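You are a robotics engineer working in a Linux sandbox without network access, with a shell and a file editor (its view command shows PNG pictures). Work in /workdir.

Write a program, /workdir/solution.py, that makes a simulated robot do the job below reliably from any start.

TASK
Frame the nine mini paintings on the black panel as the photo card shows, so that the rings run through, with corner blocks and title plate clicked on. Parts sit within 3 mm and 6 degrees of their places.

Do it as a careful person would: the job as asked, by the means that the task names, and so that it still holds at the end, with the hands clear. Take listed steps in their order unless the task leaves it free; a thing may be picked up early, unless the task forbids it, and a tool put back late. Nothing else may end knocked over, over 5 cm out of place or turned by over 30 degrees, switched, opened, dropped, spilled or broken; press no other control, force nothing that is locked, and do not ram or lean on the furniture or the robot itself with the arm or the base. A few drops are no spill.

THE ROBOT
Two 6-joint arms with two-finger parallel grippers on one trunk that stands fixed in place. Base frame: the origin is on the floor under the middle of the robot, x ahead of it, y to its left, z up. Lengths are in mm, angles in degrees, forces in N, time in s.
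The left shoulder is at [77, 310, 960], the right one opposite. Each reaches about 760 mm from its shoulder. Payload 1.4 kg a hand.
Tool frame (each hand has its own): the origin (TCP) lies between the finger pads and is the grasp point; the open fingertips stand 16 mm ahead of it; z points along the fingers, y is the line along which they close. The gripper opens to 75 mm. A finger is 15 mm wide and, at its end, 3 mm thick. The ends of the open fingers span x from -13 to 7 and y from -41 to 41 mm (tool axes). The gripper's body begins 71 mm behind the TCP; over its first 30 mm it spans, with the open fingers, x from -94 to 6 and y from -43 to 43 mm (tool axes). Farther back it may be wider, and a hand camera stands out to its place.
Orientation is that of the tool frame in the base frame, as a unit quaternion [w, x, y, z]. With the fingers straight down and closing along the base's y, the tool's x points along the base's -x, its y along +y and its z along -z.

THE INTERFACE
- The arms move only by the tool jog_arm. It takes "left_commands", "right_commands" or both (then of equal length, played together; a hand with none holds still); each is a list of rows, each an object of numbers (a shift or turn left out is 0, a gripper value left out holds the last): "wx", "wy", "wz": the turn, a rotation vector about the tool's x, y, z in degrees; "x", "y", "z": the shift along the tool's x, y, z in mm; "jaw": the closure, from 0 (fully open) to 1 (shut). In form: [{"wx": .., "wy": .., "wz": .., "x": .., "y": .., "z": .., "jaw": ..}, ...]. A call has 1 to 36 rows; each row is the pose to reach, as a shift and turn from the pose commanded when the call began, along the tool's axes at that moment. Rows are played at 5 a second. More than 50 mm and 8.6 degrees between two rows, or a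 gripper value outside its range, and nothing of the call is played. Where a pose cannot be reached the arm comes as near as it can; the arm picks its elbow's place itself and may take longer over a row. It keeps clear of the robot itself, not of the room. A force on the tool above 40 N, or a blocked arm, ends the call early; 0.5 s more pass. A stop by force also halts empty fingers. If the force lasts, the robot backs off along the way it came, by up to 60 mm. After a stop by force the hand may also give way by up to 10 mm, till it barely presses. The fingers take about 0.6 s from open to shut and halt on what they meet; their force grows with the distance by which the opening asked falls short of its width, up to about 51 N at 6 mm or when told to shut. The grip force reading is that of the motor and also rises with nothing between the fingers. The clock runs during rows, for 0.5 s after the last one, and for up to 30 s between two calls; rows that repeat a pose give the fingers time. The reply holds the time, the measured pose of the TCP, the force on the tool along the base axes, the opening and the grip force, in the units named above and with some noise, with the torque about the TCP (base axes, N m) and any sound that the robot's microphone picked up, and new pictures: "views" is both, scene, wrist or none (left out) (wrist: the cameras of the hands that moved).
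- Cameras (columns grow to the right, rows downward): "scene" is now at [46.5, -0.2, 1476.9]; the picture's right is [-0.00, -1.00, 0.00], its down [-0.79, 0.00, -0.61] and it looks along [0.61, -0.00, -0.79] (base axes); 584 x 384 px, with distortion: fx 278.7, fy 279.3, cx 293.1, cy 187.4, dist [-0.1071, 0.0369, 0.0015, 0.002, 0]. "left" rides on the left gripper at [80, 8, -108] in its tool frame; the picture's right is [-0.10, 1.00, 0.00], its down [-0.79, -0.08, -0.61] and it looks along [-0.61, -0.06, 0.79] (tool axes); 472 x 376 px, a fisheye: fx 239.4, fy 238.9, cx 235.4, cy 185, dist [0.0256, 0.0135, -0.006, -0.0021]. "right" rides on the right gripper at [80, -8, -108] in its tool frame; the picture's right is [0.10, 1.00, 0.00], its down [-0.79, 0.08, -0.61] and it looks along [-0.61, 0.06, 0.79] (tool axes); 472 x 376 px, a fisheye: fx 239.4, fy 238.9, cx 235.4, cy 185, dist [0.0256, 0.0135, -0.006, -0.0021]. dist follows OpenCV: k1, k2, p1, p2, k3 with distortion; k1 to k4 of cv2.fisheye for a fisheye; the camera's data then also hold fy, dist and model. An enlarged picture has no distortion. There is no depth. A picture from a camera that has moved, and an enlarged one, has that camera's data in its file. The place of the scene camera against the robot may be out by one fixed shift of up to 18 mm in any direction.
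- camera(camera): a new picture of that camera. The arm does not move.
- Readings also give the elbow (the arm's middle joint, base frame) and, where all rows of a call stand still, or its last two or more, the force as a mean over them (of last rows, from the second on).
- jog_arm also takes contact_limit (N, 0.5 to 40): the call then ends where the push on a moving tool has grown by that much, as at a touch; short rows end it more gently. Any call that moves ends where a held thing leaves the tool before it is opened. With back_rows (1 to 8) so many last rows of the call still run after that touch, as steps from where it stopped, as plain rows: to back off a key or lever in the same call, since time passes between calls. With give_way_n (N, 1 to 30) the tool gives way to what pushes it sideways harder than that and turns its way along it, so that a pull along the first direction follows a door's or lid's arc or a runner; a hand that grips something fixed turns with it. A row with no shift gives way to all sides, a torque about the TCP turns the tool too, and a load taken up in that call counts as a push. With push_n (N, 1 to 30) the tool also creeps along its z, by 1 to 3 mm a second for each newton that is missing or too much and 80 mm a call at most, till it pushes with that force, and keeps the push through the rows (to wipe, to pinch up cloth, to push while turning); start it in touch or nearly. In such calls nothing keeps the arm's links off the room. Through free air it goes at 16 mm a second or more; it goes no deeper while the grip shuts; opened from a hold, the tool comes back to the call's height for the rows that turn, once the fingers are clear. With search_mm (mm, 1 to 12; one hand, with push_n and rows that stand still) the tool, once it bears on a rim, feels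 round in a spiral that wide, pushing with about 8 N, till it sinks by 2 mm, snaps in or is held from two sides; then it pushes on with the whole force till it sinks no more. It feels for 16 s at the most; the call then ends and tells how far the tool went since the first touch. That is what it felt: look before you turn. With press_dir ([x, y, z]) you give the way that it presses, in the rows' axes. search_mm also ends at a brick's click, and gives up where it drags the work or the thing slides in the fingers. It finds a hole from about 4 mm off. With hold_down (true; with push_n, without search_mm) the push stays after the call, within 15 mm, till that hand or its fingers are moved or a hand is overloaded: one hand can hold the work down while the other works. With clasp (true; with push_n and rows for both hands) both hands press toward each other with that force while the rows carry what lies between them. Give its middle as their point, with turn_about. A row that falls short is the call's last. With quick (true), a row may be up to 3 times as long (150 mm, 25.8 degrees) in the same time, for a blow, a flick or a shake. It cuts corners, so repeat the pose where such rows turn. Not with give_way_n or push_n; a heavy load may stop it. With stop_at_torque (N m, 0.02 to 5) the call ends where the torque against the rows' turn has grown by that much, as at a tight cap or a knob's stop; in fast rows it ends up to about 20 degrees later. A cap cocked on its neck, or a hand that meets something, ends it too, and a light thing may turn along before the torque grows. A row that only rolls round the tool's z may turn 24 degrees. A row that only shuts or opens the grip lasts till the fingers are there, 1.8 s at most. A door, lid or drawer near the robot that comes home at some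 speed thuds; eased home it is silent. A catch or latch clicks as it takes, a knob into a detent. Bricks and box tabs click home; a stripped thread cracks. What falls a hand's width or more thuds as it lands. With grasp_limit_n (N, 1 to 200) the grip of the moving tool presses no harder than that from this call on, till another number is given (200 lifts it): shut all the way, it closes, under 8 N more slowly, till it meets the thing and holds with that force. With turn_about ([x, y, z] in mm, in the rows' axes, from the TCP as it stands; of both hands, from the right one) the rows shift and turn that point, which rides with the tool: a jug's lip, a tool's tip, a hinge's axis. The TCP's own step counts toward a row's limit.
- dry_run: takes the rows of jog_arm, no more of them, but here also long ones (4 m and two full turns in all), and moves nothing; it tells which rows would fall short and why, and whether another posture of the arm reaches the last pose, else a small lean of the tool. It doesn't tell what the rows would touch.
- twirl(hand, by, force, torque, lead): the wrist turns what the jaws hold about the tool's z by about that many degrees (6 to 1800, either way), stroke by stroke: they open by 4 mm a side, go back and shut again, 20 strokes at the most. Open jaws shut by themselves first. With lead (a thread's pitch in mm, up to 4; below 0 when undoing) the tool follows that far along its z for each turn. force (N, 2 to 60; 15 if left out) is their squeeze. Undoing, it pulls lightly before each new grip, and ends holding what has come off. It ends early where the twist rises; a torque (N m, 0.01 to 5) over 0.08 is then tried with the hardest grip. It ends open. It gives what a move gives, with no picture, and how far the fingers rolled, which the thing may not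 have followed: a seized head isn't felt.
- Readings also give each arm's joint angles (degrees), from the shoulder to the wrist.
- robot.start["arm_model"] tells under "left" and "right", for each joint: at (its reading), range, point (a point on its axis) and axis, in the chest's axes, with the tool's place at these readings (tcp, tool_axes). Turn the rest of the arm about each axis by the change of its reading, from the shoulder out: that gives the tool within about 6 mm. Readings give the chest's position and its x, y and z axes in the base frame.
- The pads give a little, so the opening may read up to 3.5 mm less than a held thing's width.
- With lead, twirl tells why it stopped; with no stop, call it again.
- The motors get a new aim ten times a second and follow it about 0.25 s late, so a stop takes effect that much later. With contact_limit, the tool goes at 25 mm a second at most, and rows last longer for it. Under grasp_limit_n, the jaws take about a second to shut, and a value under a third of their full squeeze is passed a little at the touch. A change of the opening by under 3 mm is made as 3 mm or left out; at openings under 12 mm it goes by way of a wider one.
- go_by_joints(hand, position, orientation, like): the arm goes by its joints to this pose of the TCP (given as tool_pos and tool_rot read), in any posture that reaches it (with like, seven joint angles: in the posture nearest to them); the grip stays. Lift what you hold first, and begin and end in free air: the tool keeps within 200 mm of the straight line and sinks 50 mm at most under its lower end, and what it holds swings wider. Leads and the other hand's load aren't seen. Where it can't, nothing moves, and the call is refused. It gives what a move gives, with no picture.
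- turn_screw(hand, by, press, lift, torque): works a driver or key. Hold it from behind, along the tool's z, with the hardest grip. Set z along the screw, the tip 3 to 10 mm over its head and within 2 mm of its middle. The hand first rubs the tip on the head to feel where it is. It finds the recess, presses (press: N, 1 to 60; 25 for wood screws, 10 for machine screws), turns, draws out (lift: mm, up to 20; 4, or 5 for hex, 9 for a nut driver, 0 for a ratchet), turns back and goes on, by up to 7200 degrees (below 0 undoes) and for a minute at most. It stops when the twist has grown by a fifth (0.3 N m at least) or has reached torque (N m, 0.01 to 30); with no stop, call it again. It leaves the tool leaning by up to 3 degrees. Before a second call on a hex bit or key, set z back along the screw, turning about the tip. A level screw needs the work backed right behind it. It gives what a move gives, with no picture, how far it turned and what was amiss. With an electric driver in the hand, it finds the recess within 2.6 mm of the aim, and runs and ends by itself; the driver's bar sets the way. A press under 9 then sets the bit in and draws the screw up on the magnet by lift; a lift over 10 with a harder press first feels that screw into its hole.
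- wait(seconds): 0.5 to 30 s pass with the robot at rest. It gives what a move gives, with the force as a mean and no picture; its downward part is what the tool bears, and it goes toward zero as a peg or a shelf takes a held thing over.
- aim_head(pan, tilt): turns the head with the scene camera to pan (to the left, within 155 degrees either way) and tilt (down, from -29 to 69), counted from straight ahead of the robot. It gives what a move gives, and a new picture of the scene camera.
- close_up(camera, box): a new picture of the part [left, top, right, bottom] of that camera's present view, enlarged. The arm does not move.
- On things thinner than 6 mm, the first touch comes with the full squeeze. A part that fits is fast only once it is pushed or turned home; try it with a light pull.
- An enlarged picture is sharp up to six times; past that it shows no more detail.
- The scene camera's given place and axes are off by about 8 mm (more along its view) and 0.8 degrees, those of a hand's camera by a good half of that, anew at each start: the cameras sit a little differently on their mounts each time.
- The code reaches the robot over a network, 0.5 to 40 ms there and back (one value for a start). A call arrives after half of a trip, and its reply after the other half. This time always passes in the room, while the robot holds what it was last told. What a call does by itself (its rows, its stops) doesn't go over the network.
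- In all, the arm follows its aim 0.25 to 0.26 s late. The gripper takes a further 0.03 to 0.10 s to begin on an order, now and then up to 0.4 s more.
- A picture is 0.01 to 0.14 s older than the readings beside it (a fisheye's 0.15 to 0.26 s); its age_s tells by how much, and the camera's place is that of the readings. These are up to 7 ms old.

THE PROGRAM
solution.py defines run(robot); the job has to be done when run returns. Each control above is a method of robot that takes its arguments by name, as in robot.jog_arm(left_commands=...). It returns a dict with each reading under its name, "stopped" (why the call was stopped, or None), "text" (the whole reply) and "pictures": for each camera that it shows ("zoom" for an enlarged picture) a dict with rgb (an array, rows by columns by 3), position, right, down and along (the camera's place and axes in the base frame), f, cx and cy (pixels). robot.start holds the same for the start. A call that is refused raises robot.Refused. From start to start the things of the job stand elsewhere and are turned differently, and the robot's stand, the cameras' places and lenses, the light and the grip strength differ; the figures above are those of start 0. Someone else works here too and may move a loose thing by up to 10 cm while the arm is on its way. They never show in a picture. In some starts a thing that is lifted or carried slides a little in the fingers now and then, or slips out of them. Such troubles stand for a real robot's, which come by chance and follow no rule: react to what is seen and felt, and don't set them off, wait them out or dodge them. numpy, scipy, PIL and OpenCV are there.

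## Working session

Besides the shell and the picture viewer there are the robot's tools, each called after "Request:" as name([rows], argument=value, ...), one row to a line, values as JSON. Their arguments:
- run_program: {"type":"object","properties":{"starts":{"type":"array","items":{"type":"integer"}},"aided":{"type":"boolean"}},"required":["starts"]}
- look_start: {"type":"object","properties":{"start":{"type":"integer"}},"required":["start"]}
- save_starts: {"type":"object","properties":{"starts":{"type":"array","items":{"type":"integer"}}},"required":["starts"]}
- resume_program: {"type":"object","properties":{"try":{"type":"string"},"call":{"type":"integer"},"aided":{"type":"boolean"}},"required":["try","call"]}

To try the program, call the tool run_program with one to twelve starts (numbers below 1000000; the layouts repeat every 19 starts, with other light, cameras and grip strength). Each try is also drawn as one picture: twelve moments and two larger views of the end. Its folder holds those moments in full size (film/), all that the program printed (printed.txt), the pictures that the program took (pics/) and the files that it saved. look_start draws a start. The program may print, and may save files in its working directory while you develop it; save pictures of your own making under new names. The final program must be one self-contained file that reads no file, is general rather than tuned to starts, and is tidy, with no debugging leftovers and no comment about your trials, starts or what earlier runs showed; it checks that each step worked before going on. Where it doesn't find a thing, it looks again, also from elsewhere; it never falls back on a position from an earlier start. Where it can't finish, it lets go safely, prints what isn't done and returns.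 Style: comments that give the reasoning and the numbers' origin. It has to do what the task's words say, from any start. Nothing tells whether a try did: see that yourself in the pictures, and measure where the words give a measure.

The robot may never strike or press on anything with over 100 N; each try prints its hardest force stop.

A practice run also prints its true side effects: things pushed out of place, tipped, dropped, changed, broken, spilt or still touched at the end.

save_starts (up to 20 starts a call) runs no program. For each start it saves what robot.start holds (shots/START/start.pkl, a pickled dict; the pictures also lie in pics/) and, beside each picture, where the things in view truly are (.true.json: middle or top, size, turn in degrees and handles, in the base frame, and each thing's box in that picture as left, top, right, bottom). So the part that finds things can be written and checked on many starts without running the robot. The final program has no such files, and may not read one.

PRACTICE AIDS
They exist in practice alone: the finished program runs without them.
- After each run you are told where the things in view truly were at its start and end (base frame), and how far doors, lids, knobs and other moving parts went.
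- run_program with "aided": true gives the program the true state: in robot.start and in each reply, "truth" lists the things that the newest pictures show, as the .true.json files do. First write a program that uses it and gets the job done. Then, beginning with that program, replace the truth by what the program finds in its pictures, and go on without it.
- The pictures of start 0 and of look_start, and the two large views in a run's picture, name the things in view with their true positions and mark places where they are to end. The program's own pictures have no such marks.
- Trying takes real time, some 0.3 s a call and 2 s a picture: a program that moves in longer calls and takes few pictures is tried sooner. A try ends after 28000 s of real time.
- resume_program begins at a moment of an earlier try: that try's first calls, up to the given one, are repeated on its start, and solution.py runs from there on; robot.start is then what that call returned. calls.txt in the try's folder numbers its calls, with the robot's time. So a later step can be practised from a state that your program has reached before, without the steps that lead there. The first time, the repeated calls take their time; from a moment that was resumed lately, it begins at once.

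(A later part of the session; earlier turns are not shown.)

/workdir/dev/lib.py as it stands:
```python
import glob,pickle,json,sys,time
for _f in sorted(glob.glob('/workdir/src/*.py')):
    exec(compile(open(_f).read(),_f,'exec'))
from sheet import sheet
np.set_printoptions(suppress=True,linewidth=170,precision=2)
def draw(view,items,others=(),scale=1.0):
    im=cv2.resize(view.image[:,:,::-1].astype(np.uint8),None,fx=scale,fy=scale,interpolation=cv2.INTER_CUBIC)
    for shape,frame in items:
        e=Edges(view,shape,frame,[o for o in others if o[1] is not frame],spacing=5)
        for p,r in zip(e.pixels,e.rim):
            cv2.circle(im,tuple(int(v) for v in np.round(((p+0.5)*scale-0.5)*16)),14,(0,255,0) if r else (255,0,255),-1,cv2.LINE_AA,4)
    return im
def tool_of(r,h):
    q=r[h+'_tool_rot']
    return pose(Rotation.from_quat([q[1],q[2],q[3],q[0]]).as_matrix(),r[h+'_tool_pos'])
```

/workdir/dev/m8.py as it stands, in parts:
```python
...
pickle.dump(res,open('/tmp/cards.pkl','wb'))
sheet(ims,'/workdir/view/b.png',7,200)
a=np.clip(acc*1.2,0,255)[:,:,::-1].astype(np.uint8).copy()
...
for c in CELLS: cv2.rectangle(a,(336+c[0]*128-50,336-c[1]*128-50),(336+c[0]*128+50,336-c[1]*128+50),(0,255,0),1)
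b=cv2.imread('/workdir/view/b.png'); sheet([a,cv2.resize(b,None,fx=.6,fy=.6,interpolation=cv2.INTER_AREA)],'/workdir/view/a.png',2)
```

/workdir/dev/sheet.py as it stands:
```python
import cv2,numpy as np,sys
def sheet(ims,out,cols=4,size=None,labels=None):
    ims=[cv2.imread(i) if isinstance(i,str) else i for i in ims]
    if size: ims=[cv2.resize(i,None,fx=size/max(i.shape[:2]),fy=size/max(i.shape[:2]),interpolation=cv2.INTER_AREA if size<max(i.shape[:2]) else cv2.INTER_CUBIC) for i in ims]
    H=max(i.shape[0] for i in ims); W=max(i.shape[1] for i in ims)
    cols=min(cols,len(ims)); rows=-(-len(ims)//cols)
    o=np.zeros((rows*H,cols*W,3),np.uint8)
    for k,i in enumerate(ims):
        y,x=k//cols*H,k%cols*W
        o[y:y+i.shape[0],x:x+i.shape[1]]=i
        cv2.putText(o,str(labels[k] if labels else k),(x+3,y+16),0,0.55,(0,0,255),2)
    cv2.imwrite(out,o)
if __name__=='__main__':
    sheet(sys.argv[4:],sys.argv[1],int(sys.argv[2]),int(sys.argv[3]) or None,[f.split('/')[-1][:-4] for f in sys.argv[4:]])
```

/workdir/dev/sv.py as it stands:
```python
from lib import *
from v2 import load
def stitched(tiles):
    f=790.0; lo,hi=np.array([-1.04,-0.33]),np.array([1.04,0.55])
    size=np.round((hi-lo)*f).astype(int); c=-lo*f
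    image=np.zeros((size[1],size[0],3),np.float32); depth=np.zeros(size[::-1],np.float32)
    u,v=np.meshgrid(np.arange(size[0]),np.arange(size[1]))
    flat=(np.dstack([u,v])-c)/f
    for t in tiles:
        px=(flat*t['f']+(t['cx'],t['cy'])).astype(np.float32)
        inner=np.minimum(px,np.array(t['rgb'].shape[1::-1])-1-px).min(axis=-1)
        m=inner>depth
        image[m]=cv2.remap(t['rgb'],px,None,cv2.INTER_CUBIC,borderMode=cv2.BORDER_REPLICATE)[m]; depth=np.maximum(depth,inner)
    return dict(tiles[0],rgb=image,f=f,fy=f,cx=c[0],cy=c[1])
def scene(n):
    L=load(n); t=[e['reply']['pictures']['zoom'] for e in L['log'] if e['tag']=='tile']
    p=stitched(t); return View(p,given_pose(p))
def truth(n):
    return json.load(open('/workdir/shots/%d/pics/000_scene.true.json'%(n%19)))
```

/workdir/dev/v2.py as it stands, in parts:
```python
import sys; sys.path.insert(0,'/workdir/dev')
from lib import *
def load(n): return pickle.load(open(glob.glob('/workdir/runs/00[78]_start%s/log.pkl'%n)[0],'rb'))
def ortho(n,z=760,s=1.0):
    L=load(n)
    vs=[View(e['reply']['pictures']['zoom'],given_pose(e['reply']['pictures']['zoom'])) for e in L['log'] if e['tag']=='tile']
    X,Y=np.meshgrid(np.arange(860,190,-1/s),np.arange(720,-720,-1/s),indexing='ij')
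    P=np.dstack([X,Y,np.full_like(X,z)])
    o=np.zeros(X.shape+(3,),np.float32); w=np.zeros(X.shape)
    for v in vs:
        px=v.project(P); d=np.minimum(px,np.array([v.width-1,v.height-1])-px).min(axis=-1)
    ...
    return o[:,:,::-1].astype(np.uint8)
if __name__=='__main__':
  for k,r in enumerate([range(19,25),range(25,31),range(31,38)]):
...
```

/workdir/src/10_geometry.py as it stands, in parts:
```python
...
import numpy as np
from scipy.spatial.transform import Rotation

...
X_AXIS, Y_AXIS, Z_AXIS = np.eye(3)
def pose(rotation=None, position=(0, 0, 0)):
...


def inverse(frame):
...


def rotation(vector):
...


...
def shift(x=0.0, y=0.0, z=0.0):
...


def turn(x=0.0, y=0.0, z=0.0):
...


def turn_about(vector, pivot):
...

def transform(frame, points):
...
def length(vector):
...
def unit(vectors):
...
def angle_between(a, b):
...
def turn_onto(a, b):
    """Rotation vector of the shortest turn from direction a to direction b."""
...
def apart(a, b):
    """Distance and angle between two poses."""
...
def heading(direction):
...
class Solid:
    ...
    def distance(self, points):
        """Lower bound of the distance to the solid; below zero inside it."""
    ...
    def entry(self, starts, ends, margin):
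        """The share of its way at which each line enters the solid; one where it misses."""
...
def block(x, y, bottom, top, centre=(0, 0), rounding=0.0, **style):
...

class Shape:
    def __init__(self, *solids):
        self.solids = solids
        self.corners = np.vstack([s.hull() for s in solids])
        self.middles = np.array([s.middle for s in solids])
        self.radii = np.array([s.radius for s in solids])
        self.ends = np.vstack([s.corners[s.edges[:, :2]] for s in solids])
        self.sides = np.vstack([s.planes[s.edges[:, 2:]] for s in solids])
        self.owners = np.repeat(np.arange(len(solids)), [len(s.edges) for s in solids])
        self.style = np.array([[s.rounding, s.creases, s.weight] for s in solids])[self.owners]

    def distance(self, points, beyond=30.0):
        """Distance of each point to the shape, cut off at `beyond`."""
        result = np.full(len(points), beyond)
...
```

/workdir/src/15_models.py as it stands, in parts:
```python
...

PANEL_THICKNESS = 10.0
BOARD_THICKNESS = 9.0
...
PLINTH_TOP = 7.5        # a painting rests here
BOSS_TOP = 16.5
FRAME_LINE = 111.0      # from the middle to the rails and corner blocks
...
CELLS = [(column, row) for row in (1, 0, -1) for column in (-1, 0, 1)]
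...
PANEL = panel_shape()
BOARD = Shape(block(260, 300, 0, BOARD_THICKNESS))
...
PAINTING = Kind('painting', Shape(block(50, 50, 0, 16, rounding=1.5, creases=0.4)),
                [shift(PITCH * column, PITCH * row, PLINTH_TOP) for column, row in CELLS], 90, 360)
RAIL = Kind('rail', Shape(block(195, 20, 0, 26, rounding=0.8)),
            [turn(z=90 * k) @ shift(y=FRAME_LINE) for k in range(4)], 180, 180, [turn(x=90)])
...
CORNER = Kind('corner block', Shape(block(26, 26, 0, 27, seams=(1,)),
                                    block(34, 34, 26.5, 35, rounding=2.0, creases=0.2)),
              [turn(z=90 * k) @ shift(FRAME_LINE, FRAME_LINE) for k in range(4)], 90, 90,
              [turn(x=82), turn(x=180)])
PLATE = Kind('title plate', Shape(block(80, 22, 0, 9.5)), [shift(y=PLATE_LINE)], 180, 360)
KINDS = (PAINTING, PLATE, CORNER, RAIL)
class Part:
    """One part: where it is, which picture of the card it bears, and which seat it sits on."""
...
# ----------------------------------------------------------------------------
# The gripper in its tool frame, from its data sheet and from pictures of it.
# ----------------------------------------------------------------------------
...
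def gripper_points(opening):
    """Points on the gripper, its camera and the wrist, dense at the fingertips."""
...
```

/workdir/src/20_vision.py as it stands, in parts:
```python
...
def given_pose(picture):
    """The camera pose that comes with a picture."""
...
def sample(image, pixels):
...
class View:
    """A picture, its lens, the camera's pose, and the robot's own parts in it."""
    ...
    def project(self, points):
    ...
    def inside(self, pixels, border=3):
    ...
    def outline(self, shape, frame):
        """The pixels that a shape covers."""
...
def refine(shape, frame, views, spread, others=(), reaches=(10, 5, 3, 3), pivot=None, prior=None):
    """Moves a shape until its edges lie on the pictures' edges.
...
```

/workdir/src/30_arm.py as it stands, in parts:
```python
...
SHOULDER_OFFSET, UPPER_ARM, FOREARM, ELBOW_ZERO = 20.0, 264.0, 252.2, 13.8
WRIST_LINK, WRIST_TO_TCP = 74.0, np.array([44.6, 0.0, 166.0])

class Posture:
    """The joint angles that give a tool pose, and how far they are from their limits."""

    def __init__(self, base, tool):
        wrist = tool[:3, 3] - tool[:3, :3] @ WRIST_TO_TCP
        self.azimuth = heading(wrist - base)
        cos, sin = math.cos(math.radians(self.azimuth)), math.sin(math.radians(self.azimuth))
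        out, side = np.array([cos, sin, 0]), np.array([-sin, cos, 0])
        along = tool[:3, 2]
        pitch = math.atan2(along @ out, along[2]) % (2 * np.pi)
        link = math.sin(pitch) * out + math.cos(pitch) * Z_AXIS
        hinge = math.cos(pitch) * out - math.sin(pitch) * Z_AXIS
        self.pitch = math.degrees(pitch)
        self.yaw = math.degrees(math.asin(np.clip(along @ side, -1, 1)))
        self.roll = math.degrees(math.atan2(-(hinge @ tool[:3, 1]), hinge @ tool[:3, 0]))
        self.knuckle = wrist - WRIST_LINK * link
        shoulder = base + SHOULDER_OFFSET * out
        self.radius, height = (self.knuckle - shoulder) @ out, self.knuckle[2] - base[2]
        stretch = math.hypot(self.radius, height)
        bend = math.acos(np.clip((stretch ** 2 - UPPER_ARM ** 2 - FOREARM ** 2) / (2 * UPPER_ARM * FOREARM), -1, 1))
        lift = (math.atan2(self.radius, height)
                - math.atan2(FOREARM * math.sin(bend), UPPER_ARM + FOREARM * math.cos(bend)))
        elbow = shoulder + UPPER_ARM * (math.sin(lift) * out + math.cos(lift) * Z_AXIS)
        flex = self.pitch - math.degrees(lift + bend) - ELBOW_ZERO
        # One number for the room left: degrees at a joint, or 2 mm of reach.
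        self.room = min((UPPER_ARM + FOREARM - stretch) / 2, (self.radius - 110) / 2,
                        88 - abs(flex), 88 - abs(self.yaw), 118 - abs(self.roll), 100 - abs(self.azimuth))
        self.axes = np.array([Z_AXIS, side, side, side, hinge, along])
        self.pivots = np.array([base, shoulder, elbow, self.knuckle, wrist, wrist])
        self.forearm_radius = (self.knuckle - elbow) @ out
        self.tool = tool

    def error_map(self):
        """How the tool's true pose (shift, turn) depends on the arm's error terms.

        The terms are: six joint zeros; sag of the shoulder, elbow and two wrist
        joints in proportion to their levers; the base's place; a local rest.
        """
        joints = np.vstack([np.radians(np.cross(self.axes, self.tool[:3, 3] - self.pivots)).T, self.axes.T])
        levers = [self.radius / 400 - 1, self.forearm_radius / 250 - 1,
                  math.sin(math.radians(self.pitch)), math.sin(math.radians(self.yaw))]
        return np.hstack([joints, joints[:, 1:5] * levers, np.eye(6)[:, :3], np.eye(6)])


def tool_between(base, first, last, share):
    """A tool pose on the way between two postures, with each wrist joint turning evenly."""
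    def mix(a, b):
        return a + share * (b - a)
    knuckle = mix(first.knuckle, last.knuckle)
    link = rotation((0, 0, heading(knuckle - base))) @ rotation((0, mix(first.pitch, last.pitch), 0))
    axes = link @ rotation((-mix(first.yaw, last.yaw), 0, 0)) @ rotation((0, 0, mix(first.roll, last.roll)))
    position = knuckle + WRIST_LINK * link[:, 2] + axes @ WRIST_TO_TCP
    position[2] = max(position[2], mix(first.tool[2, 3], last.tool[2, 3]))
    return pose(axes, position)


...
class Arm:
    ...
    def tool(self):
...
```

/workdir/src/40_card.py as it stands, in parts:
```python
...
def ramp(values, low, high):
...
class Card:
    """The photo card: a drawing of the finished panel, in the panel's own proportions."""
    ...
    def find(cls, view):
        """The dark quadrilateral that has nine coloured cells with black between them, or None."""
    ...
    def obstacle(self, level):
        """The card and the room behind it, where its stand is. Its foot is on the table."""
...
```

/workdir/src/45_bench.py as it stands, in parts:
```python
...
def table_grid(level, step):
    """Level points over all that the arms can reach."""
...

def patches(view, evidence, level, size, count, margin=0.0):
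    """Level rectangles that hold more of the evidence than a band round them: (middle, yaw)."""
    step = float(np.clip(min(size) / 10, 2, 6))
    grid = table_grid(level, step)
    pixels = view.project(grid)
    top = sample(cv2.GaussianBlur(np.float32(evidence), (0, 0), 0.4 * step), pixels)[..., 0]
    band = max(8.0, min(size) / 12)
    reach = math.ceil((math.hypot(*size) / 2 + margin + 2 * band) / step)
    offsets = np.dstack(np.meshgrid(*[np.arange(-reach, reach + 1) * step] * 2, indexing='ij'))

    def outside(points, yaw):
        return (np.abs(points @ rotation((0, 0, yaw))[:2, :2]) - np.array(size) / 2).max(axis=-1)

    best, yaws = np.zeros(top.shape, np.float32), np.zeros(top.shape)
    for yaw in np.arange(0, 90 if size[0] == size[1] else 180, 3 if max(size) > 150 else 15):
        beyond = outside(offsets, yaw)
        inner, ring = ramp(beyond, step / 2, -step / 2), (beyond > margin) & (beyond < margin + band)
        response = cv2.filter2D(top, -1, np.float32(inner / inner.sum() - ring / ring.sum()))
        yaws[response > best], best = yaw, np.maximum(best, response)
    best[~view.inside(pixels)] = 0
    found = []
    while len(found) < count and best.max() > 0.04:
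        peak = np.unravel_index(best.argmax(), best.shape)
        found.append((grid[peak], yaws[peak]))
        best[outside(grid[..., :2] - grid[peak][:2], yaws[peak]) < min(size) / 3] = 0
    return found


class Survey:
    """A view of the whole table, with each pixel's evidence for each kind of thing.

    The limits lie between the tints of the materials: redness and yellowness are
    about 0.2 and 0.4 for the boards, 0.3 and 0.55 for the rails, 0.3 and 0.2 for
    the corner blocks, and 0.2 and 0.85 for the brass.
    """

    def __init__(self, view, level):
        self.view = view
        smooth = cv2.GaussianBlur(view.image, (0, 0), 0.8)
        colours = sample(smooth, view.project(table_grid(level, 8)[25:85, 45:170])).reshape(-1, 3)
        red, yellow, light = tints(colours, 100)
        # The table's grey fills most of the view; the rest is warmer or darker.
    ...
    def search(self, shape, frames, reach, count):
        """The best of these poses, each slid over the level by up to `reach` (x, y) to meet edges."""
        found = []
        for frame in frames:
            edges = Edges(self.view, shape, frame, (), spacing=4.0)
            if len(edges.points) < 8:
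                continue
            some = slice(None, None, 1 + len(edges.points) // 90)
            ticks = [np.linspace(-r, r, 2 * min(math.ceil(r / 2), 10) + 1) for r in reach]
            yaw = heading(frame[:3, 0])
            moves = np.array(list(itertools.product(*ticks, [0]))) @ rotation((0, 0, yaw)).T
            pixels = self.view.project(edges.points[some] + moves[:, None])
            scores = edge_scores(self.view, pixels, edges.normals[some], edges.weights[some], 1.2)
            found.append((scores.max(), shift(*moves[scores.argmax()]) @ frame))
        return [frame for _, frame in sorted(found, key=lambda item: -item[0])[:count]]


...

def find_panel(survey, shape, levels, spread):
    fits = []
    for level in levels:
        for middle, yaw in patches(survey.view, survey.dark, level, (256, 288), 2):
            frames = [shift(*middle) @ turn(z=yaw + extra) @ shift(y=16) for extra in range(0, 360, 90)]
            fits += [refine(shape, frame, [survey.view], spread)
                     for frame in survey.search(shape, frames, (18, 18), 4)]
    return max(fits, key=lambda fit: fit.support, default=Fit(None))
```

```bash
cd /workdir && sed -i 's/PANEL_THICKNESS = 10.0/PANEL_THICKNESS = 11.6/; s/BOSS_TOP = 16.5/BOSS_TOP = 16.4/' src/15_models.py && python - <<'E'
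s=open('src/45_bench.py').read()
a=s.index("def find_panel(")
s=s[:a]+'''def find_panel(survey, shape, level, doubt):
    """The panel's fit, when its face is within `doubt` of that level."""
    eye, fits = survey.view.camera[:3, 3], []
    tilt = 2.0 if doubt else 0.2
    for middle, yaw in patches(survey.view, survey.dark, level, (256, 288), 3):
        places = [middle + (middle - eye) * rise / (middle[2] - eye[2]) for rise in np.arange(-doubt, doubt + 1, 15)]
        frames = [shift(*place) @ turn(z=yaw + extra) @ shift(y=16) for place in places for extra in range(0, 360, 90)]
        fits += [refine(shape, frame, [survey.view], [20, 20, 1 + doubt, tilt, tilt, 5])
                 for frame in survey.search(shape, frames, (18, 18), 3)]
        if max((fit.support for fit in fits), default=0) > 0.7:
            break
    return max(fits, key=lambda fit: fit.support, default=Fit(None))


def find_edge(survey, level, panel):
    """The table's near edge, as a frame whose x points onto the table."""
    best = (-1, None)
    for yaw in np.arange(-12, 12.1, 0.5):
        frame = shift(*panel[:2, 3], level) @ turn(z=yaw)
        x, y = np.meshgrid(np.arange(-120, -480, -1.0), np.arange(-400, 401, 10.0), indexing='ij')
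        points = transform(frame, np.dstack([x, y, 0 * x]))
        light = np.log(sample(survey.view.image, survey.view.project(points))[..., 2] + 10)
        # In blue the grey top is much lighter than its wooden rim and the floor.
        drop = np.percentile(light[:-3] - light[3:], 30, axis=1)
        if drop.max() > best[0]:
            best = (drop.max(), frame @ shift(x[np.argmax(drop > 0.7 * drop.max()) + 2, 0]))
    return best[1]


def heights(things, points, margin=0.0):
    """The height of the highest thing over or under each point, or minus infinity."""
    result = np.full(len(points), -np.inf)
    high, low = (np.column_stack([points[:, :2], np.full(len(points), z)]) for z in (2000.0, 0.0))
    middle, radius = points[:, :2].mean(axis=0), length(np.ptp(points[:, :2], axis=0)) / 2
    for shape, frame in things:
        gaps = np.linalg.norm(transform(frame, shape.middles)[:, :2] - middle, axis=1) - shape.radii - radius
        for index in np.flatnonzero(gaps < 2 * abs(margin)):
            share = shape.solids[index].entry(transform(inverse(frame), high), transform(inverse(frame), low), margin)
            result = np.maximum(result, np.where(share < 1, 2000 * (1 - share) - margin, -np.inf))
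    return result


class Bench:
    """The table, the things that stay on it, and the parts."""

    def __init__(self, survey, panel, card):
        self.panel, self.card, self.grey = panel, card, survey.grey
        self.level = panel[2, 3] - PANEL_THICKNESS
        self.edge = find_edge(survey, self.level, panel)
        self.stand = card.obstacle(self.level)
        self.boards, self.parts = [], []
        self.find_boards(survey)

    def find_boards(self, survey):
        fits = []
        for middle, yaw in patches(survey.view, survey.wood * self.on_table(survey), self.level + 9, (260, 300), 3):
            frames = [shift(*middle[:2], self.level) @ turn(z=yaw + extra) for extra in (-3, 0, 3)]
            fits += [refine(BOARD, frame, [survey.view], [10, 10, 1, 0.1, 0.1, 5])
                     for frame in survey.search(BOARD, frames, (14, 14), 1)]
        self.boards = [shift(*fit.pose[:2, 3], self.level) @ turn(z=heading(fit.pose[:3, 0]))
                       for fit in fits[:2] if fit.support > 0.4]

    def on_table(self, survey):
        """The pixels in which a part may show: not the floor, and not the card."""
        view = survey.view
        floor = Shape(block(600, 3000, 0, 1, (-302, 0)))
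        return ~view.outline(floor, self.edge) & ~view.outline(*self.stand)

    def fixtures(self):
        return [(PANEL, self.panel), self.stand] + [(BOARD, frame) for frame in self.boards]

    def things(self, *left_out):
        return self.fixtures() + [(part.shape, part.pose) for part in self.parts if part not in left_out]

    def rest(self, kind, frame, things, margin=0.0):
        """The pose in which a part comes to lie on the things: its middle as low as can be."""
        for _ in range(3):
            points, middle = transform(frame, kind.skin), transform(frame, kind.middle)
            gaps = points[:, 2] - np.maximum(heights(things, points, margin), self.level)
            if np.ptp(gaps - points[:, 2]) < 0.5:
                return shift(z=-gaps.min()) @ frame
            arms = np.column_stack([np.ones(len(points)), points[:, :2] - middle[:2]])
            rise, along_x, along_y = linprog([1, 0, 0], -arms, gaps, bounds=[(None, None), *[(-0.2, 0.2)] * 2]).x
            frame = shift(z=rise) @ turn_about(np.degrees([along_y, -along_x, 0]), middle) @ frame
        return frame

    def lyings_near(self, survey, kind, middle, yaw):
        """Poses of a part in a patch, for each way in which it can lie there."""
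        eye, frames = survey.view.camera[:3, 3], []
        ground = self.fixtures()[:1] + self.fixtures()[2:]
        for lying in [np.eye(4), *kind.lyings]:
            if kind is RAIL:
                yaws = yaw + np.array([-1.5, 0, 1.5])
            elif kind is PLATE:
                yaws = yaw + np.arange(-10, 11, 5)
            else:
                yaws = np.arange(0, 90 if abs(lying[2, 2]) > 0.9 else 360, 10)
            for extra in yaws:
                frame = turn(z=extra) @ lying @ shift(*-kind.middle)
                under = max(heights(ground, middle[None])[0], self.level)
                height = under - transform(frame, kind.skin)[:, 2].min()
                place = eye + (middle - eye) * (height - eye[2]) / (middle[2] - eye[2])
                frames.append(shift(*place) @ frame)
        return frames

    def fit_part(self, survey, kind, frames, others):
        """The best fit of a part from these rough poses, and a score for it."""
        reach = {RAIL: (16, 14), PAINTING: (20, 20)}.get(kind, (10, 10))
        fits, tried = [], []
        for frame in survey.search(kind.shape, frames, reach, 4):
            sight = unit(transform(frame, kind.middle) - survey.view.camera[:3, 3])
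            for margin in (-4.0, 4.0):
                guess = self.rest(kind, frame, others, margin)
                rise = (transform(guess, kind.middle) - transform(frame, kind.middle))[2]
                guess = shift(*sight[:2] * rise / sight[2]) @ guess
                if any(d < 1.5 and a < 2 for d, a in (apart(guess, other) for other in tried)):
                    continue
                tried.append(guess)
                tilt = 0.4 if apart(guess, frame)[1] < 0.5 else 3.0
                fit = refine(kind.shape, guess, [survey.view], [5, 5, tilt, tilt, tilt, 8], others,
                             reaches=(5, 3, 3), pivot=transform(guess, kind.middle))
                fits.append((self.score(survey, kind, fit), fit))
        return max(fits, key=lambda item: item[0], default=(0, None))

    def score(self, survey, kind, fit):
        if kind is PAINTING:
            return fit.support * ramp(self.card.likeness(survey.view, fit.pose, survey.grey).max(), 0.5, 0.9)
        return fit.support * ramp(survey.share(kind, fit.pose), 0.1, 0.45)

    def find_parts(self, survey):
        """Looks for the parts that are missing from the list."""
        for kind in KINDS:
            missing = len(kind.seats) - sum(part.kind is kind for part in self.parts)
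            if not missing:
                continue
            free = self.on_table(survey)
            for part in self.parts:
                free &= ~survey.view.outline(part.shape, part.pose)
            size, margin = {RAIL: ((195, 24), 8), CORNER: ((38, 38), 8), PLATE: ((80, 22), 2)}.get(kind, ((54, 54), 2))
            level, others = self.level + 5 + kind.middle[2], [t for t in self.things() if t is not self.stand]
            found = [self.fit_part(survey, kind, self.lyings_near(survey, kind, middle, yaw), others)
                     for middle, yaw in patches(survey.view, survey.evidence[kind] * free, level, size, missing + 3, margin)]
            self.found = getattr(self, 'found', {}); self.found[kind] = found
            for score, fit in sorted(found, key=lambda item: -item[0]):
                if missing and score > 0.3:
                    part = Part(kind, fit.pose)
                    if all(other.shape.distance(transform(inverse(other.pose), part.middle()[None]))[0] > 6
                           for other in self.parts):
                        self.parts.append(part)
                        missing -= 1
        self.name_paintings(survey)

    def name_paintings(self, survey):
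        """Gives each new painting its cell of the card, and turns its frame the way the card has it."""
        new = [part for part in self.parts if part.kind is PAINTING and part.cell is None]
        cells = sorted(set(range(len(CELLS))) - {part.cell for part in self.parts})
        if new:
            likeness = np.array([self.card.likeness(survey.view, part.pose, survey.grey)[cells] for part in new])
            self.lk = likeness
            for index, choice in zip(*linear_sum_assignment(likeness.max(axis=2), maximize=True)):
                new[index].cell = cells[choice]
                new[index].pose = new[index].pose @ turn(z=90 * likeness[index, choice].argmax())
'''
open('src/45_bench.py','w').write(s)
s=open('src/10_geometry.py').read()
s=s.replace("from scipy.spatial.transform import Rotation","from scipy.optimize import linear_sum_assignment, linprog\nfrom scipy.spatial.transform import Rotation")
open('src/10_geometry.py','w').write(s)
E
cd dev && cat > t2.py <<'E'
from sv import *
import lib
def build(n):
    v=scene(n); S=Survey(v,750)
    f=find_panel(S,PANEL,750,45)
    fix=turn_about(turn_onto(f.pose[:3,2],Z_AXIS),v.camera[:3,3]); v.camera=fix@v.camera; P=fix@f.pose
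    L=load(n); p=[e['reply']['pictures']['zoom'] for e in L['log'] if e['tag']=='card'][0]
    c=Card.find(View(p,fix@given_pose(p)))
    if c is None:
        p=[e['reply']['pictures']['scene'] for e in L['log'] if e['tag']=='head'][0]
        p=dict(p,rgb=cv2.undistort(p['rgb'],np.array([[p['f'],0,p['cx']],[0,p['f'],p['cy']],[0,0,1]]),np.array(p['dist'])),model=None); c=Card.find(View(p,fix@given_pose(p)))
    B=Bench(S,P,c); B.find_parts(S); return S,B,f
if __name__=='__main__':
  ims=[];out={}
  for n in [int(a)+19 for a in sys.argv[1:]] or range(19,38):
    t0=time.time(); S,B,f=build(n); T=truth(n)['things']
    G=shift(*T[0]['centre'][:2],751.6)@turn(z=T[0]['yaw'])@shift(0,16,0); W=G@inverse(B.panel)
    err={}
    for t in T[1:]:
        k={'mini painting':PAINTING,'frame rail':RAIL,'corner block':CORNER}[t['name']]
        ps=[p for p in B.parts if p.kind is k]; d=[transform(W,p.middle())-t['centre'] for p in ps]; i=int(np.argmin([length(x) for x in d])); p=ps[i]
        tilt=angle_between(p.pose[:3,2],Z_AXIS); dy=(heading((W@p.pose)[:3,0])-t['yaw']+180)%360-180
        err.setdefault(k.name[:4],[]).append((length(d[i]),abs(tilt-t['tilt']),dy,p.cell))
    print(n%19,'%.2f'%f.support,'edge %.0f'%transform(W,B.edge[:3,3])[0],len(B.boards),len(B.parts),' '.join('%s d%.0f t%.0f'%(k,max(e[0] for e in v),max(e[1] for e in v)) for k,v in err.items()),''.join(str(e[3]) for e in err['pain']),'yaw %.0f'%max(abs(e[2]) for e in err['pain']),
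      ' '.join('%.2f/%.2f'%tuple(sorted([s for s,_ in B.found[k]]+[0,0],reverse=True)[len(k.seats)-1:][:2]) for k in KINDS),'lk %.2f %.2f'%(np.sort(B.lk.reshape(len(B.lk),-1),1)[:,-1].min(),np.diff(np.sort(B.lk.reshape(len(B.lk),-1),1)[:,-2:]).min()),'%.0fs'%(time.time()-t0),flush=True)
    th=B.things(); ims.append(draw(S.view,th+[(Shape(block(1,1200,0,1)),B.edge)],th)[60:560,60:1620])
    out[n%19]=(W,B.panel,B.edge,B.boards,B.stand[1],B.level,[(p.kind.name,p.pose,p.cell) for p in B.parts])
    cv2.imwrite('/workdir/view/sv%d.png'%(n%19),ims[-1])
  if len(out)==19: pickle.dump(out,open('benches.pkl','wb'))
E
python t2.py
```

```text
0 0.79 edge 297 2 18 pain d2 t1 rail d35 t0 corn d3 t1 012345678 yaw 1 0.80/0.18 0.90/0.25 0.86/0.26 0.75/0.57 lk 0.96 0.03 5s
1 0.80 edge 298 2 18 pain d4 t1 rail d13 t0 corn d4 t0 012345678 yaw 1 0.88/0.20 0.92/0.26 0.81/0.28 0.77/0.53 lk 0.98 0.03 5s
2 0.43 edge 765 2 18 pain d698 t15 rail d544 t4 corn d932 t0 666611166 yaw 158 0.72/0.24 0.80/0.32 0.76/0.31 0.72/0.39 lk 0.87 0.02 6s
3 0.77 edge 248 2 18 pain d1 t1 rail d1 t0 corn d1 t0 012345678 yaw 1 0.79/0.21 0.78/0.30 0.71/0.28 0.78/0.42 lk 0.95 0.01 5s
4 0.77 edge 297 2 18 pain d2 t3 rail d1 t0 corn d1 t0 012345678 yaw 2 0.74/0.23 0.85/0.20 0.52/0.29 0.85/0.41 lk 0.95 0.03 5s
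5 0.78 edge 248 2 18 pain d2 t2 rail d2 t0 corn d2 t0 012345678 yaw 1 0.86/0.25 0.85/0.45 0.83/0.23 0.81/0.37 lk 0.98 0.04 5s
6 0.77 edge 247 2 18 pain d1 t1 rail d1 t0 corn d1 t0 012345678 yaw 2 0.75/0.22 0.91/0.31 0.72/0.23 0.74/0.35 lk 0.94 0.02 5s
7 0.75 edge 298 2 18 pain d2 t1 rail d99 t0 corn d1 t0 012345678 yaw 1 0.77/0.19 0.89/0.25 0.73/0.21 0.49/0.29 lk 0.97 0.02 5s
8 0.78 edge 297 2 18 pain d4 t1 rail d71 t0 corn d6 t0 012345678 yaw 2 0.83/0.23 0.86/0.43 0.81/0.42 0.52/0.49 lk 0.97 0.04 5s
9 0.80 edge 297 2 18 pain d2 t6 rail d3 t4 corn d1 t0 012345678 yaw 1 0.81/0.12 0.95/0.30 0.81/0.26 0.77/0.47 lk 0.97 0.02 5s
10 0.79 edge 247 2 18 pain d1 t1 rail d1 t0 corn d1 t0 012345678 yaw 1 0.79/0.36 0.93/0.31 0.87/0.24 0.88/0.59 lk 0.90 0.03 5s
11 0.79 edge 297 2 18 pain d2 t1 rail d1 t0 corn d1 t0 012345678 yaw 1 0.82/0.19 0.59/0.12 0.89/0.28 0.73/0.39 lk 0.96 0.02 5s
12 0.78 edge 297 2 18 pain d3 t1 rail d4 t0 corn d5 t0 012345678 yaw 1 0.81/0.24 0.93/0.44 0.79/0.30 0.89/0.50 lk 0.97 0.02 5s
13 0.51 edge 309 2 18 pain d12 t3 rail d51 t0 corn d14 t1 012345678 yaw 1 0.80/0.33 0.85/0.27 0.70/0.31 0.47/0.42 lk 0.96 0.02 5s
14 0.41 edge 762 1 18 pain d489 t16 rail d510 t3 corn d654 t0 466433664 yaw 145 0.38/0.35 0.85/0.29 0.83/0.47 0.57/0.34 lk 0.79 0.01 5s
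15 0.75 edge 247 2 18 pain d1 t0 rail d50 t0 corn d1 t0 012345678 yaw 1 0.83/0.21 0.95/0.27 0.83/0.30 0.51/0.45 lk 0.97 0.03 5s
16 0.40 edge 740 2 18 pain d719 t18 rail d766 t3 corn d608 t0 266262266 yaw 172 0.74/0.21 0.85/0.27 0.73/0.20 0.51/0.44 lk 0.93 0.02 5s
17 0.79 edge 297 2 18 pain d2 t1 rail d100 t0 corn d1 t1 012345678 yaw 1 0.85/0.36 0.74/0.26 0.81/0.25 0.38/0.35 lk 0.95 0.03 5s
18 0.78 edge 197 2 18 pain d1 t0 rail d1 t5 corn d1 t0 012345678 yaw 1 0.80/0.22 0.87/0.41 0.80/0.23 0.73/0.32 lk 0.94 0.03 5s
```

```bash
cd /workdir/dev && python - <<'E'
from sv import *
ims=[]
for n in (21,32,33,35):
    v=scene(n); S=Survey(v,750); T=truth(n)['things'][0]
    m,yaw=[p for p in patches(v,S.dark,750,(256,288),3) if p[0][0]<700][0]; eye=v.camera[:3,3]
    places=[m+(m-eye)*r/(m[2]-eye[2]) for r in (-15,0,15,30)]
    fr=[shift(*p)@turn(z=-90)@shift(y=16) for p in places]
    for F in S.search(PANEL,fr,(18,18),4):
        f=refine(PANEL,F,[v],[20,20,40,2,2,5]); print(n,F[:3,3],round(f.support,2),f.pose[:3,3])
    f=refine(PANEL,S.search(PANEL,fr,(18,18),1)[0],[v],[20,20,40,2,2,5]); c=v.project(f.pose[:3,3]).astype(int)*2
    ims.append(draw(v,[(PANEL,f.pose)],scale=2)[c[1]-220:c[1]+300,c[0]-300:c[0]+300])
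sheet(ims,'/workdir/view/a.png',4,380)
sheet([cv2.imread('/workdir/view/sv%d.png'%n)[:,800:] for n in(0,7,8,15)],'/workdir/view/b.png',2)
E
```

```text
21 [482.93  72.61 780.  ] 0.42 [480.12  75.93 772.64]
21 [502.46  76.3  765.  ] 0.36 [497.38  75.69 773.17]
21 [504.  76. 750.] 0.32 [490.44  76.32 767.53]
21 [511.54  79.7  735.  ] 0.36 [483.3   75.95 772.13]
32 [569.6   -5.71 765.  ] 0.5 [570.27  -4.32 774.26]
32 [580.   0. 750.] 0.43 [569.78  -4.42 763.23]
32 [559.19  -5.42 780.  ] 0.52 [571.48  -4.5  776.46]
32 [582.4    1.71 735.  ] 0.35 [558.19  -4.49 771.73]
33 [481.43 -12.91 780.  ] 0.36 [483.76 -13.48 776.28]
33 [518. -10. 750.] 0.32 [502.01 -13.43 772.87]
33 [499.29 -14.54 735.  ] 0.37 [469.31 -13.67 775.65]
33 [508.71 -13.46 765.  ] 0.32 [502.01 -13.42 772.89]
35 [551.97  31.17 765.  ] 0.46 [553.1   30.23 773.33]
35 [541.94  30.34 780.  ] 0.53 [555.45  30.13 774.93]
35 [562.  38. 750.] 0.38 [552.71  32.33 760.34]
35 [572.03  36.83 735.  ] 0.38 [553.34  32.35 759.63]
```

View /workdir/view/b.png

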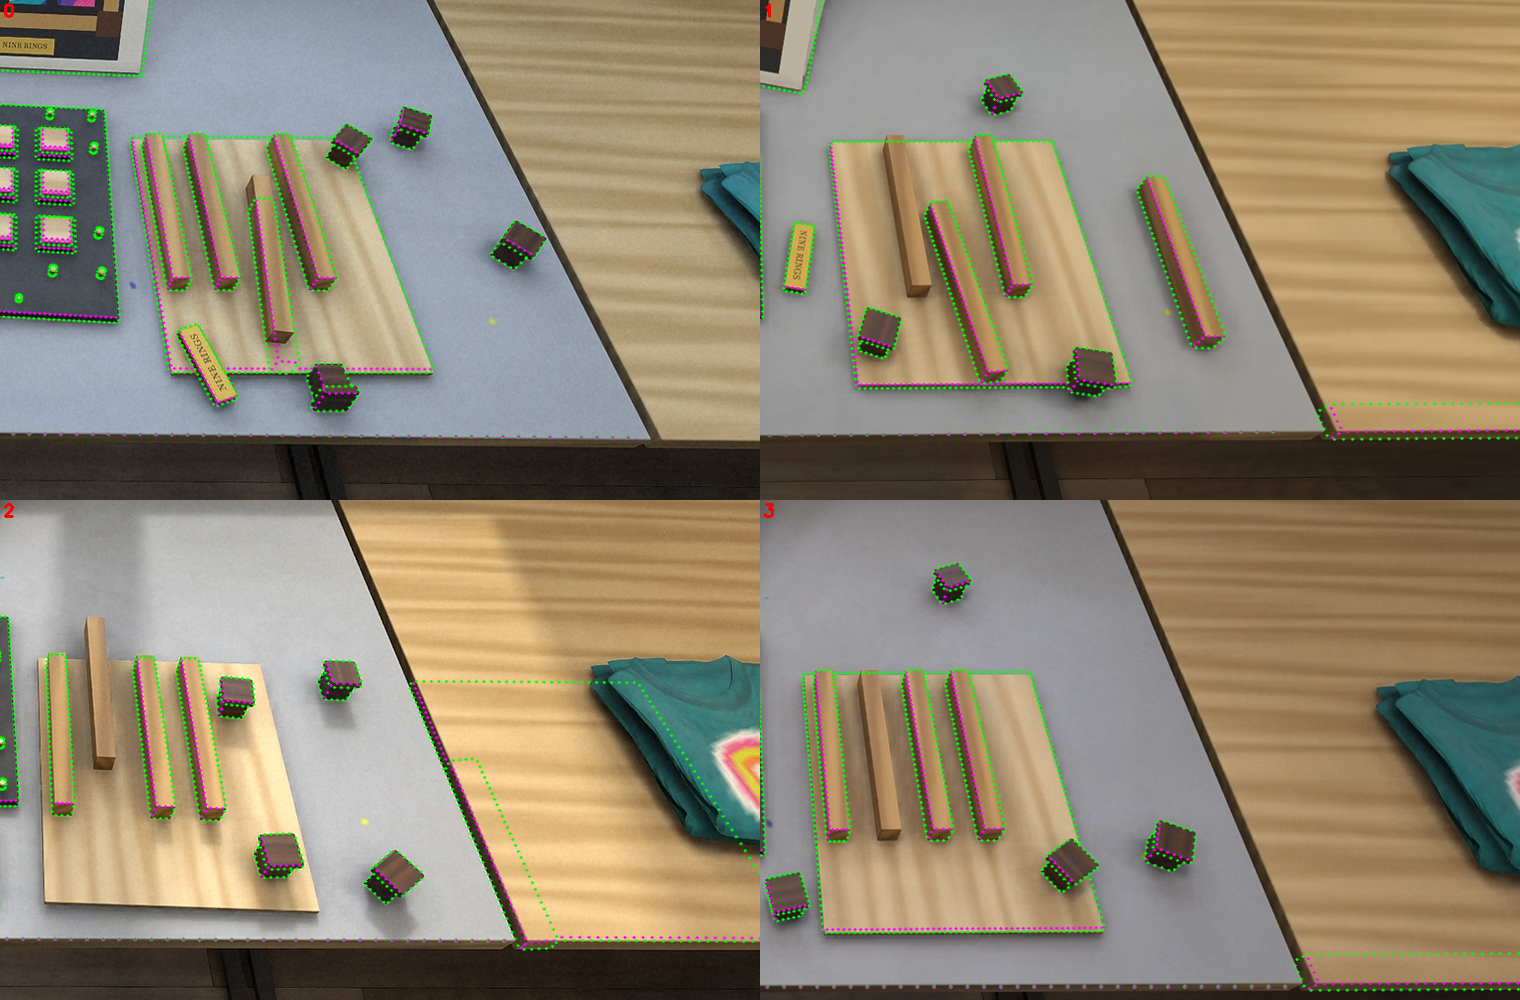

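```bash
cd /workdir && python - <<'E'
s=open('src/45_bench.py').read()
a=s.index("def patches("); b=s.index("class Survey:")
s=s[:a]+'''def patches(view, evidence, level, size, count, margin=0.0):
    """Level rectangles that hold more of the evidence than the bands beside them: (middle, yaw)."""
    step = float(np.clip(min(size) / 10, 2.5, 5))
    grid = table_grid(level, step)
    pixels = view.project(grid)
    top = sample(cv2.GaussianBlur(np.float32(evidence), (0, 0), 0.4 * step), pixels)[..., 0]
    rows, columns = (2 * round(side / step / 2) + 1 for side in size)
    down, across = (round((side / 2 + margin) / step + 2) for side in size)
    span = math.ceil(math.hypot(*top.shape))
    best, yaws = np.zeros(top.shape, np.float32), np.zeros(top.shape)
    for yaw in np.arange(0, 90 if size[0] == size[1] else 180, 3 if max(size) > 150 else 10):
        warp = cv2.getRotationMatrix2D((top.shape[1] / 2, top.shape[0] / 2), -float(yaw), 1)
        warp[:, 2] += (span - np.array(top.shape[::-1])) / 2
        turned = cv2.warpAffine(top, warp, (span, span))
        ends, sides = cv2.blur(turned, (columns, 3)), cv2.blur(turned, (3, rows))
        beside = (np.maximum(np.roll(ends, down, 0), np.roll(ends, -down, 0)) * size[1]
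                  + np.maximum(np.roll(sides, across, 1), np.roll(sides, -across, 1)) * size[0]) / sum(size)
        response = cv2.warpAffine(cv2.blur(turned, (columns, rows)) - 0.8 * beside, warp, top.shape[::-1],
                                  flags=cv2.WARP_INVERSE_MAP | cv2.INTER_LINEAR)
        yaws[response > best], best = yaw, np.maximum(best, response)
    best[~view.inside(pixels)] = 0
    found = []
    while len(found) < count and best.max() > 0.04:
        peak = np.unravel_index(best.argmax(), best.shape)
        found.append((grid[peak], yaws[peak]))
        local = (grid - grid[peak]) @ rotation((0, 0, yaws[peak]))
        best[(np.abs(local[..., :2]) < np.array(size) / 2 + min(size) / 3).all(axis=2)] = 0
    return found


'''+s[b:]
s=s.replace("ticks = [np.linspace(-r, r, 2 * min(math.ceil(r / 2), 10) + 1) for r in reach]","ticks = [np.arange(-r, r + 1, 2.0) for r in reach]")
s=s.replace("reach = {RAIL: (16, 14),","reach = {RAIL: (36, 14),")
s=s.replace("survey.search(shape, frames, (18, 18), 3)","survey.search(shape, frames, (30, 30), 3)")
s=s.replace("survey.search(BOARD, frames, (14, 14), 1)","survey.search(BOARD, frames, (24, 24), 1)")
s=s.replace("self.level + 9, (260, 300), 3)","self.level + 9, (260, 300), 4)")
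s=s.replace("for fit in fits[:2] if fit.support > 0.4]","for fit in sorted(fits, key=lambda fit: -fit.support)[:2] if fit.support > 0.45]")
s=s.replace("missing + 3, margin)","missing + 4, margin)")
s=s.replace("RAIL: ((195, 24), 8)","RAIL: ((195, 24), 6)")
open('src/45_bench.py','w').write(s)
s=open('src/10_geometry.py').read()
s=s.replace('''class Shape:
    def __init__(self, *solids):
        self.solids = solids
''','''class Shape:
    """`lengthwise` is the weight of the edges along x: lowered, a long thing's ends still count."""

    def __init__(self, *solids, lengthwise=1.0):
        self.solids = solids
''')
s=s.replace('''for s in solids])[self.owners]
''','''for s in solids])[self.owners]
        self.style[np.abs(unit(self.ends[:, 1] - self.ends[:, 0])[:, 0]) > 0.9, 2] *= lengthwise
''')
open('src/10_geometry.py','w').write(s)
s=open('src/15_models.py').read()
s=s.replace("Shape(block(195, 20, 0, 26, rounding=0.8))","Shape(block(195, 20, 0, 26, rounding=0.8), lengthwise=0.3)")
s=s.replace("Shape(block(80, 22, 0, 9.5))","Shape(block(80, 22, 0, 9.5), lengthwise=0.6)")
open('src/15_models.py','w').write(s)
E
cd dev && python t2.py
```

```text
0 0.79 edge 297 2 18 pain d2 t1 rail d2 t0 corn d3 t1 012345678 yaw 1 0.80/0.36 0.92/0.25 0.86/0.27 0.88/0.39 lk 0.96 0.03 5s
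1 0.80 edge 298 2 18 pain d4 t2 rail d3 t0 corn d4 t0 012345678 yaw 1 0.92/0.39 0.93/0.28 0.81/0.29 0.84/0.37 lk 0.98 0.03 5s
2 0.79 edge 248 2 18 pain d4 t6 rail d1 t0 corn d2 t0 012345678 yaw 1 0.82/0.22 0.87/0.41 0.77/0.30 0.71/0.33 lk 0.90 0.02 5s
3 0.77 edge 248 2 18 pain d1 t1 rail d1 t0 corn d1 t0 012345678 yaw 1 0.79/0.23 0.76/0.21 0.71/0.27 0.82/0.43 lk 0.95 0.01 5s
4 0.77 edge 297 2 18 pain d2 t3 rail d1 t0 corn d1 t0 012345678 yaw 2 0.73/0.34 0.84/0.16 0.52/0.24 0.86/0.46 lk 0.95 0.03 5s
5 0.78 edge 248 2 18 pain d2 t2 rail d2 t0 corn d2 t0 012345678 yaw 1 0.86/0.26 0.84/0.46 0.83/0.23 0.83/0.38 lk 0.98 0.04 6s
6 0.77 edge 247 2 18 pain d1 t1 rail d1 t0 corn d1 t0 012345678 yaw 2 0.75/0.20 0.90/0.26 0.72/0.18 0.75/0.18 lk 0.94 0.02 6s
7 0.75 edge 298 2 18 pain d2 t1 rail d1 t0 corn d1 t0 012345678 yaw 1 0.76/0.18 0.91/0.21 0.73/0.19 0.85/0.27 lk 0.97 0.02 5s
8 0.78 edge 297 2 18 pain d4 t1 rail d4 t0 corn d6 t0 012345678 yaw 2 0.83/0.36 0.88/0.41 0.81/0.39 0.77/0.40 lk 0.97 0.04 5s
9 0.80 edge 297 2 18 pain d1 t4 rail d3 t8 corn d1 t0 012345678 yaw 2 0.83/0.12 0.94/0.29 0.81/0.28 0.70/0.44 lk 0.97 0.03 5s
10 0.79 edge 247 2 18 pain d1 t1 rail d1 t0 corn d1 t0 012345678 yaw 1 0.79/0.25 0.92/0.33 0.87/0.20 0.89/0.37 lk 0.90 0.03 6s
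11 0.79 edge 297 2 18 pain d1 t1 rail d1 t0 corn d1 t0 012345678 yaw 1 0.82/0.30 0.59/0.09 0.88/0.18 0.73/0.38 lk 0.96 0.02 6s
12 0.78 edge 297 2 18 pain d3 t1 rail d4 t0 corn d5 t0 012345678 yaw 1 0.81/0.25 0.94/0.37 0.79/0.30 0.90/0.38 lk 0.97 0.02 5s
13 0.82 edge 297 2 18 pain d2 t5 rail d1 t0 corn d2 t1 012345678 yaw 2 0.81/0.28 0.87/0.25 0.73/0.23 0.91/0.45 lk 0.96 0.03 6s
14 0.81 edge 247 2 18 pain d1 t2 rail d1 t1 corn d1 t0 012345678 yaw 1 0.86/0.28 0.84/0.19 0.90/0.17 0.66/0.38 lk 0.92 0.02 7s
15 0.75 edge 247 2 18 pain d1 t1 rail d1 t0 corn d1 t0 012345678 yaw 1 0.83/0.16 0.94/0.25 0.83/0.30 0.87/0.34 lk 0.97 0.03 5s
16 0.77 edge 297 2 18 pain d5 t3 rail d2 t0 corn d2 t0 012345678 yaw 12 0.73/0.32 0.86/0.26 0.74/0.22 0.85/0.49 lk 0.94 0.02 5s
17 0.79 edge 297 2 18 pain d1 t1 rail d1 t0 corn d1 t1 012345678 yaw 1 0.85/0.37 0.70/0.33 0.81/0.26 0.71/0.36 lk 0.95 0.03 6s
18 0.78 edge 197 2 18 pain d3 t12 rail d2 t8 corn d1 t0 012345678 yaw 2 0.80/0.35 0.90/0.39 0.80/0.19 0.69/0.45 lk 0.94 0.03 6s
```

```bash
cd /workdir && python - <<'E'
s=open('src/45_bench.py').read()
s=s.replace("x[np.argmax(drop > 0.7 * drop.max()) + 2, 0]","x[np.argmax(drop > 0.7 * drop.max()), 0]")
open('src/45_bench.py','w').write(s)
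s=open('src/30_arm.py').read()
a=s.index("class Posture:"); b=s.index("def tool_between")
s=s[:a]+'''class Posture:
    """The joint angles that give a tool pose (or many), and how far they are from their limits."""

    def __init__(self, base, tool):
        self.base, self.tool = base, tool
        self.wrist = tool[..., :3, 3] - tool[..., :3, :3] @ WRIST_TO_TCP
        x, y, z = np.moveaxis(self.wrist - base, -1, 0)
        azimuth = np.arctan2(y, x)
        cos, sin = np.cos(azimuth)[..., None], np.sin(azimuth)[..., None]
        # The tool's three axes: their parts outward in the arm's plane, beside it and upward.
        out = cos * tool[..., 0, :3] + sin * tool[..., 1, :3]
        side, up = cos * tool[..., 1, :3] - sin * tool[..., 0, :3], tool[..., 2, :3]
        pitch = np.arctan2(out[..., 2], up[..., 2]) % (2 * np.pi)
        hinge = np.cos(pitch)[..., None] * out - np.sin(pitch)[..., None] * up
        self.radius = np.hypot(x, y) - SHOULDER_OFFSET - WRIST_LINK * np.sin(pitch)
        self.height = z - WRIST_LINK * np.cos(pitch)
        stretch = np.hypot(self.radius, self.height)
        bend = np.arccos(np.clip((stretch ** 2 - UPPER_ARM ** 2 - FOREARM ** 2) / (2 * UPPER_ARM * FOREARM), -1, 1))
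        self.lift = (np.arctan2(self.radius, self.height)
                     - np.arctan2(FOREARM * np.sin(bend), UPPER_ARM + FOREARM * np.cos(bend)))
        self.azimuth, self.pitch, self.yaw, self.roll = np.degrees(
            [azimuth, pitch, np.arcsin(np.clip(side[..., 2], -1, 1)), np.arctan2(-hinge[..., 1], hinge[..., 0])])
        flex = self.pitch - np.degrees(self.lift + bend) - ELBOW_ZERO
        # One number for the room left: degrees at a joint, or 2 mm of reach.
        self.room = np.min([(UPPER_ARM + FOREARM - stretch) / 2, (self.radius - 110) / 2, 88 - abs(flex),
                            88 - abs(self.yaw), 118 - abs(self.roll), 100 - abs(self.azimuth)], axis=0)

    def knuckle(self):
        """Where the forearm ends."""
        return self.base + rotation((0, 0, self.azimuth)) @ (SHOULDER_OFFSET + self.radius, 0, self.height)

    def error_map(self):
        """How the tool's true pose (shift, turn) depends on the arm's error terms.

        The terms are: six joint zeros; sag of the shoulder, elbow and two wrist
        joints in proportion to their levers; the base's place; a local rest.
        """
        out, side, _ = rotation((0, 0, self.azimuth)).T
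        pitch = math.radians(self.pitch)
        shoulder = self.base + SHOULDER_OFFSET * out
        elbow = shoulder + UPPER_ARM * (math.sin(self.lift) * out + math.cos(self.lift) * Z_AXIS)
        axes = np.array([Z_AXIS, side, side, side, math.cos(pitch) * out - math.sin(pitch) * Z_AXIS, self.tool[:3, 2]])
        pivots = np.array([self.base, shoulder, elbow, self.knuckle(), self.wrist, self.wrist])
        joints = np.vstack([np.radians(np.cross(axes, self.tool[:3, 3] - pivots)).T, axes.T])
        levers = [self.radius / 400 - 1, (pivots[3] - elbow) @ out / 250 - 1,
                  math.sin(pitch), math.sin(math.radians(self.yaw))]
        return np.hstack([joints, joints[:, 1:5] * levers, np.eye(6)[:, :3], np.eye(6)])


'''+s[b:]
s=s.replace("knuckle = mix(first.knuckle, last.knuckle)","knuckle = mix(first.knuckle(), last.knuckle())")
open('src/30_arm.py','w').write(s)
E
cd dev && cat > r1.py <<'E'
from lib import *
BN=pickle.load(open('benches.pkl','rb')); K={k.name:k for k in KINDS}
bases={'L':np.array([60,300,960.]),'R':np.array([60,-300,960.])}
def grasps(kind):
    out=[]
    q,dmax,floor,offs,turns={PAINTING:(9.5,7,3,(-17,0,17),(0,90,180,270)),RAIL:(19,8,8,(-85,-60,-30,0,30,60,85),(0,180)),CORNER:(30.75,9,0,(-11,0,11),(0,90,180,270)),PLATE:(6,5,2,(-30,0,30),(0,180))}[kind]
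    for t in turns:
        for lean in range(-65,66,5):
            a=math.radians(lean); d=min(dmax,(q-floor-6.5*abs(math.sin(a)))/math.cos(a))
            for o in offs:
                out.append((turn(z=t)@shift(o,0,q)@turn(y=180-lean)@shift(1,0,d-16),lean,o))
    return out
G={k:grasps(k) for k in KINDS}
pts=gripper_points(50)
def clear(T,things,level):
    P=transform(T,pts); d=P[:,2]-level
    for sh,F in things: d=np.minimum(d,sh.distance(transform(inverse(F),P)))
    far=pts[:,2]<-30
    return min(d[far].min()-5,d[~far].min()-1)
if __name__=='__main__':
  for n,(W,panel,edge,boards,stand,level,parts) in BN.items():
    things=[(PANEL,W@panel)]+[(BOARD,W@b) for b in boards]+[(Shape(block(312,312,-40,4,(0,152))),W@stand)]; msg=[]
    for name,F,cell in parts:
        k=K[name]; F=W@F
        if F[2,2]<.5: msg.append('LYING %s %s'%(name[:4],F[:2,3].round())); continue
        best=(-99,)
        T=F@np.array([g[0] for g in G[k]])
        for h,b in bases.items():
            r=Posture(b,T).room
            for i in np.argsort(-r):
                if r[i]<best[0]: break
                if clear(T[i],things,740)>0: best=(r[i],h,G[k][i][1],G[k][i][2]); break
        if best[0]<12: msg.append('%s %s r%.0f %s'%(name[:4],F[:2,3].round(),best[0],best[1:]))
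    print(n,' | '.join(msg))
E
python r1.py
```

```text
0 LYING corn [ 357. -366.]
1 LYING rail [543. -36.]
2 pain [684. 487.] r12 ('L', 45, -17)
3 
4 LYING rail [ 427. -194.]
5 
6 corn [ 724. -502.] r5 ('R', 55, -11)
7 
8 
9 rail [ 725. -567.] r-47 ('R', 50, -85)
10 rail [ 634. -353.] r-15 ('R', 50, 85)
11 titl [ 688. -393.] r-49 ('R', 25, 30)
12 pain [764. 279.] r-9 ('L', 45, -17) | corn [ 765. -162.] r-4 ('R', 55, -11)
13 titl [ 383. -186.] r-99 () | LYING corn [ 422. -476.]
14 pain [727. 260.] r3 ('L', 45, -17) | LYING corn [ 458. -467.]
15 
16 corn [ 775. -380.] r-0 ('R', 55, -11) | rail [ 570. -467.] r3 ('R', 50, 85)
17 pain [689. 546.] r4 ('L', 45, -17) | pain [752. 339.] r-16 ('L', 45, -17) | LYING corn [661. -31.] | LYING corn [ 565. -295.]
18 
```

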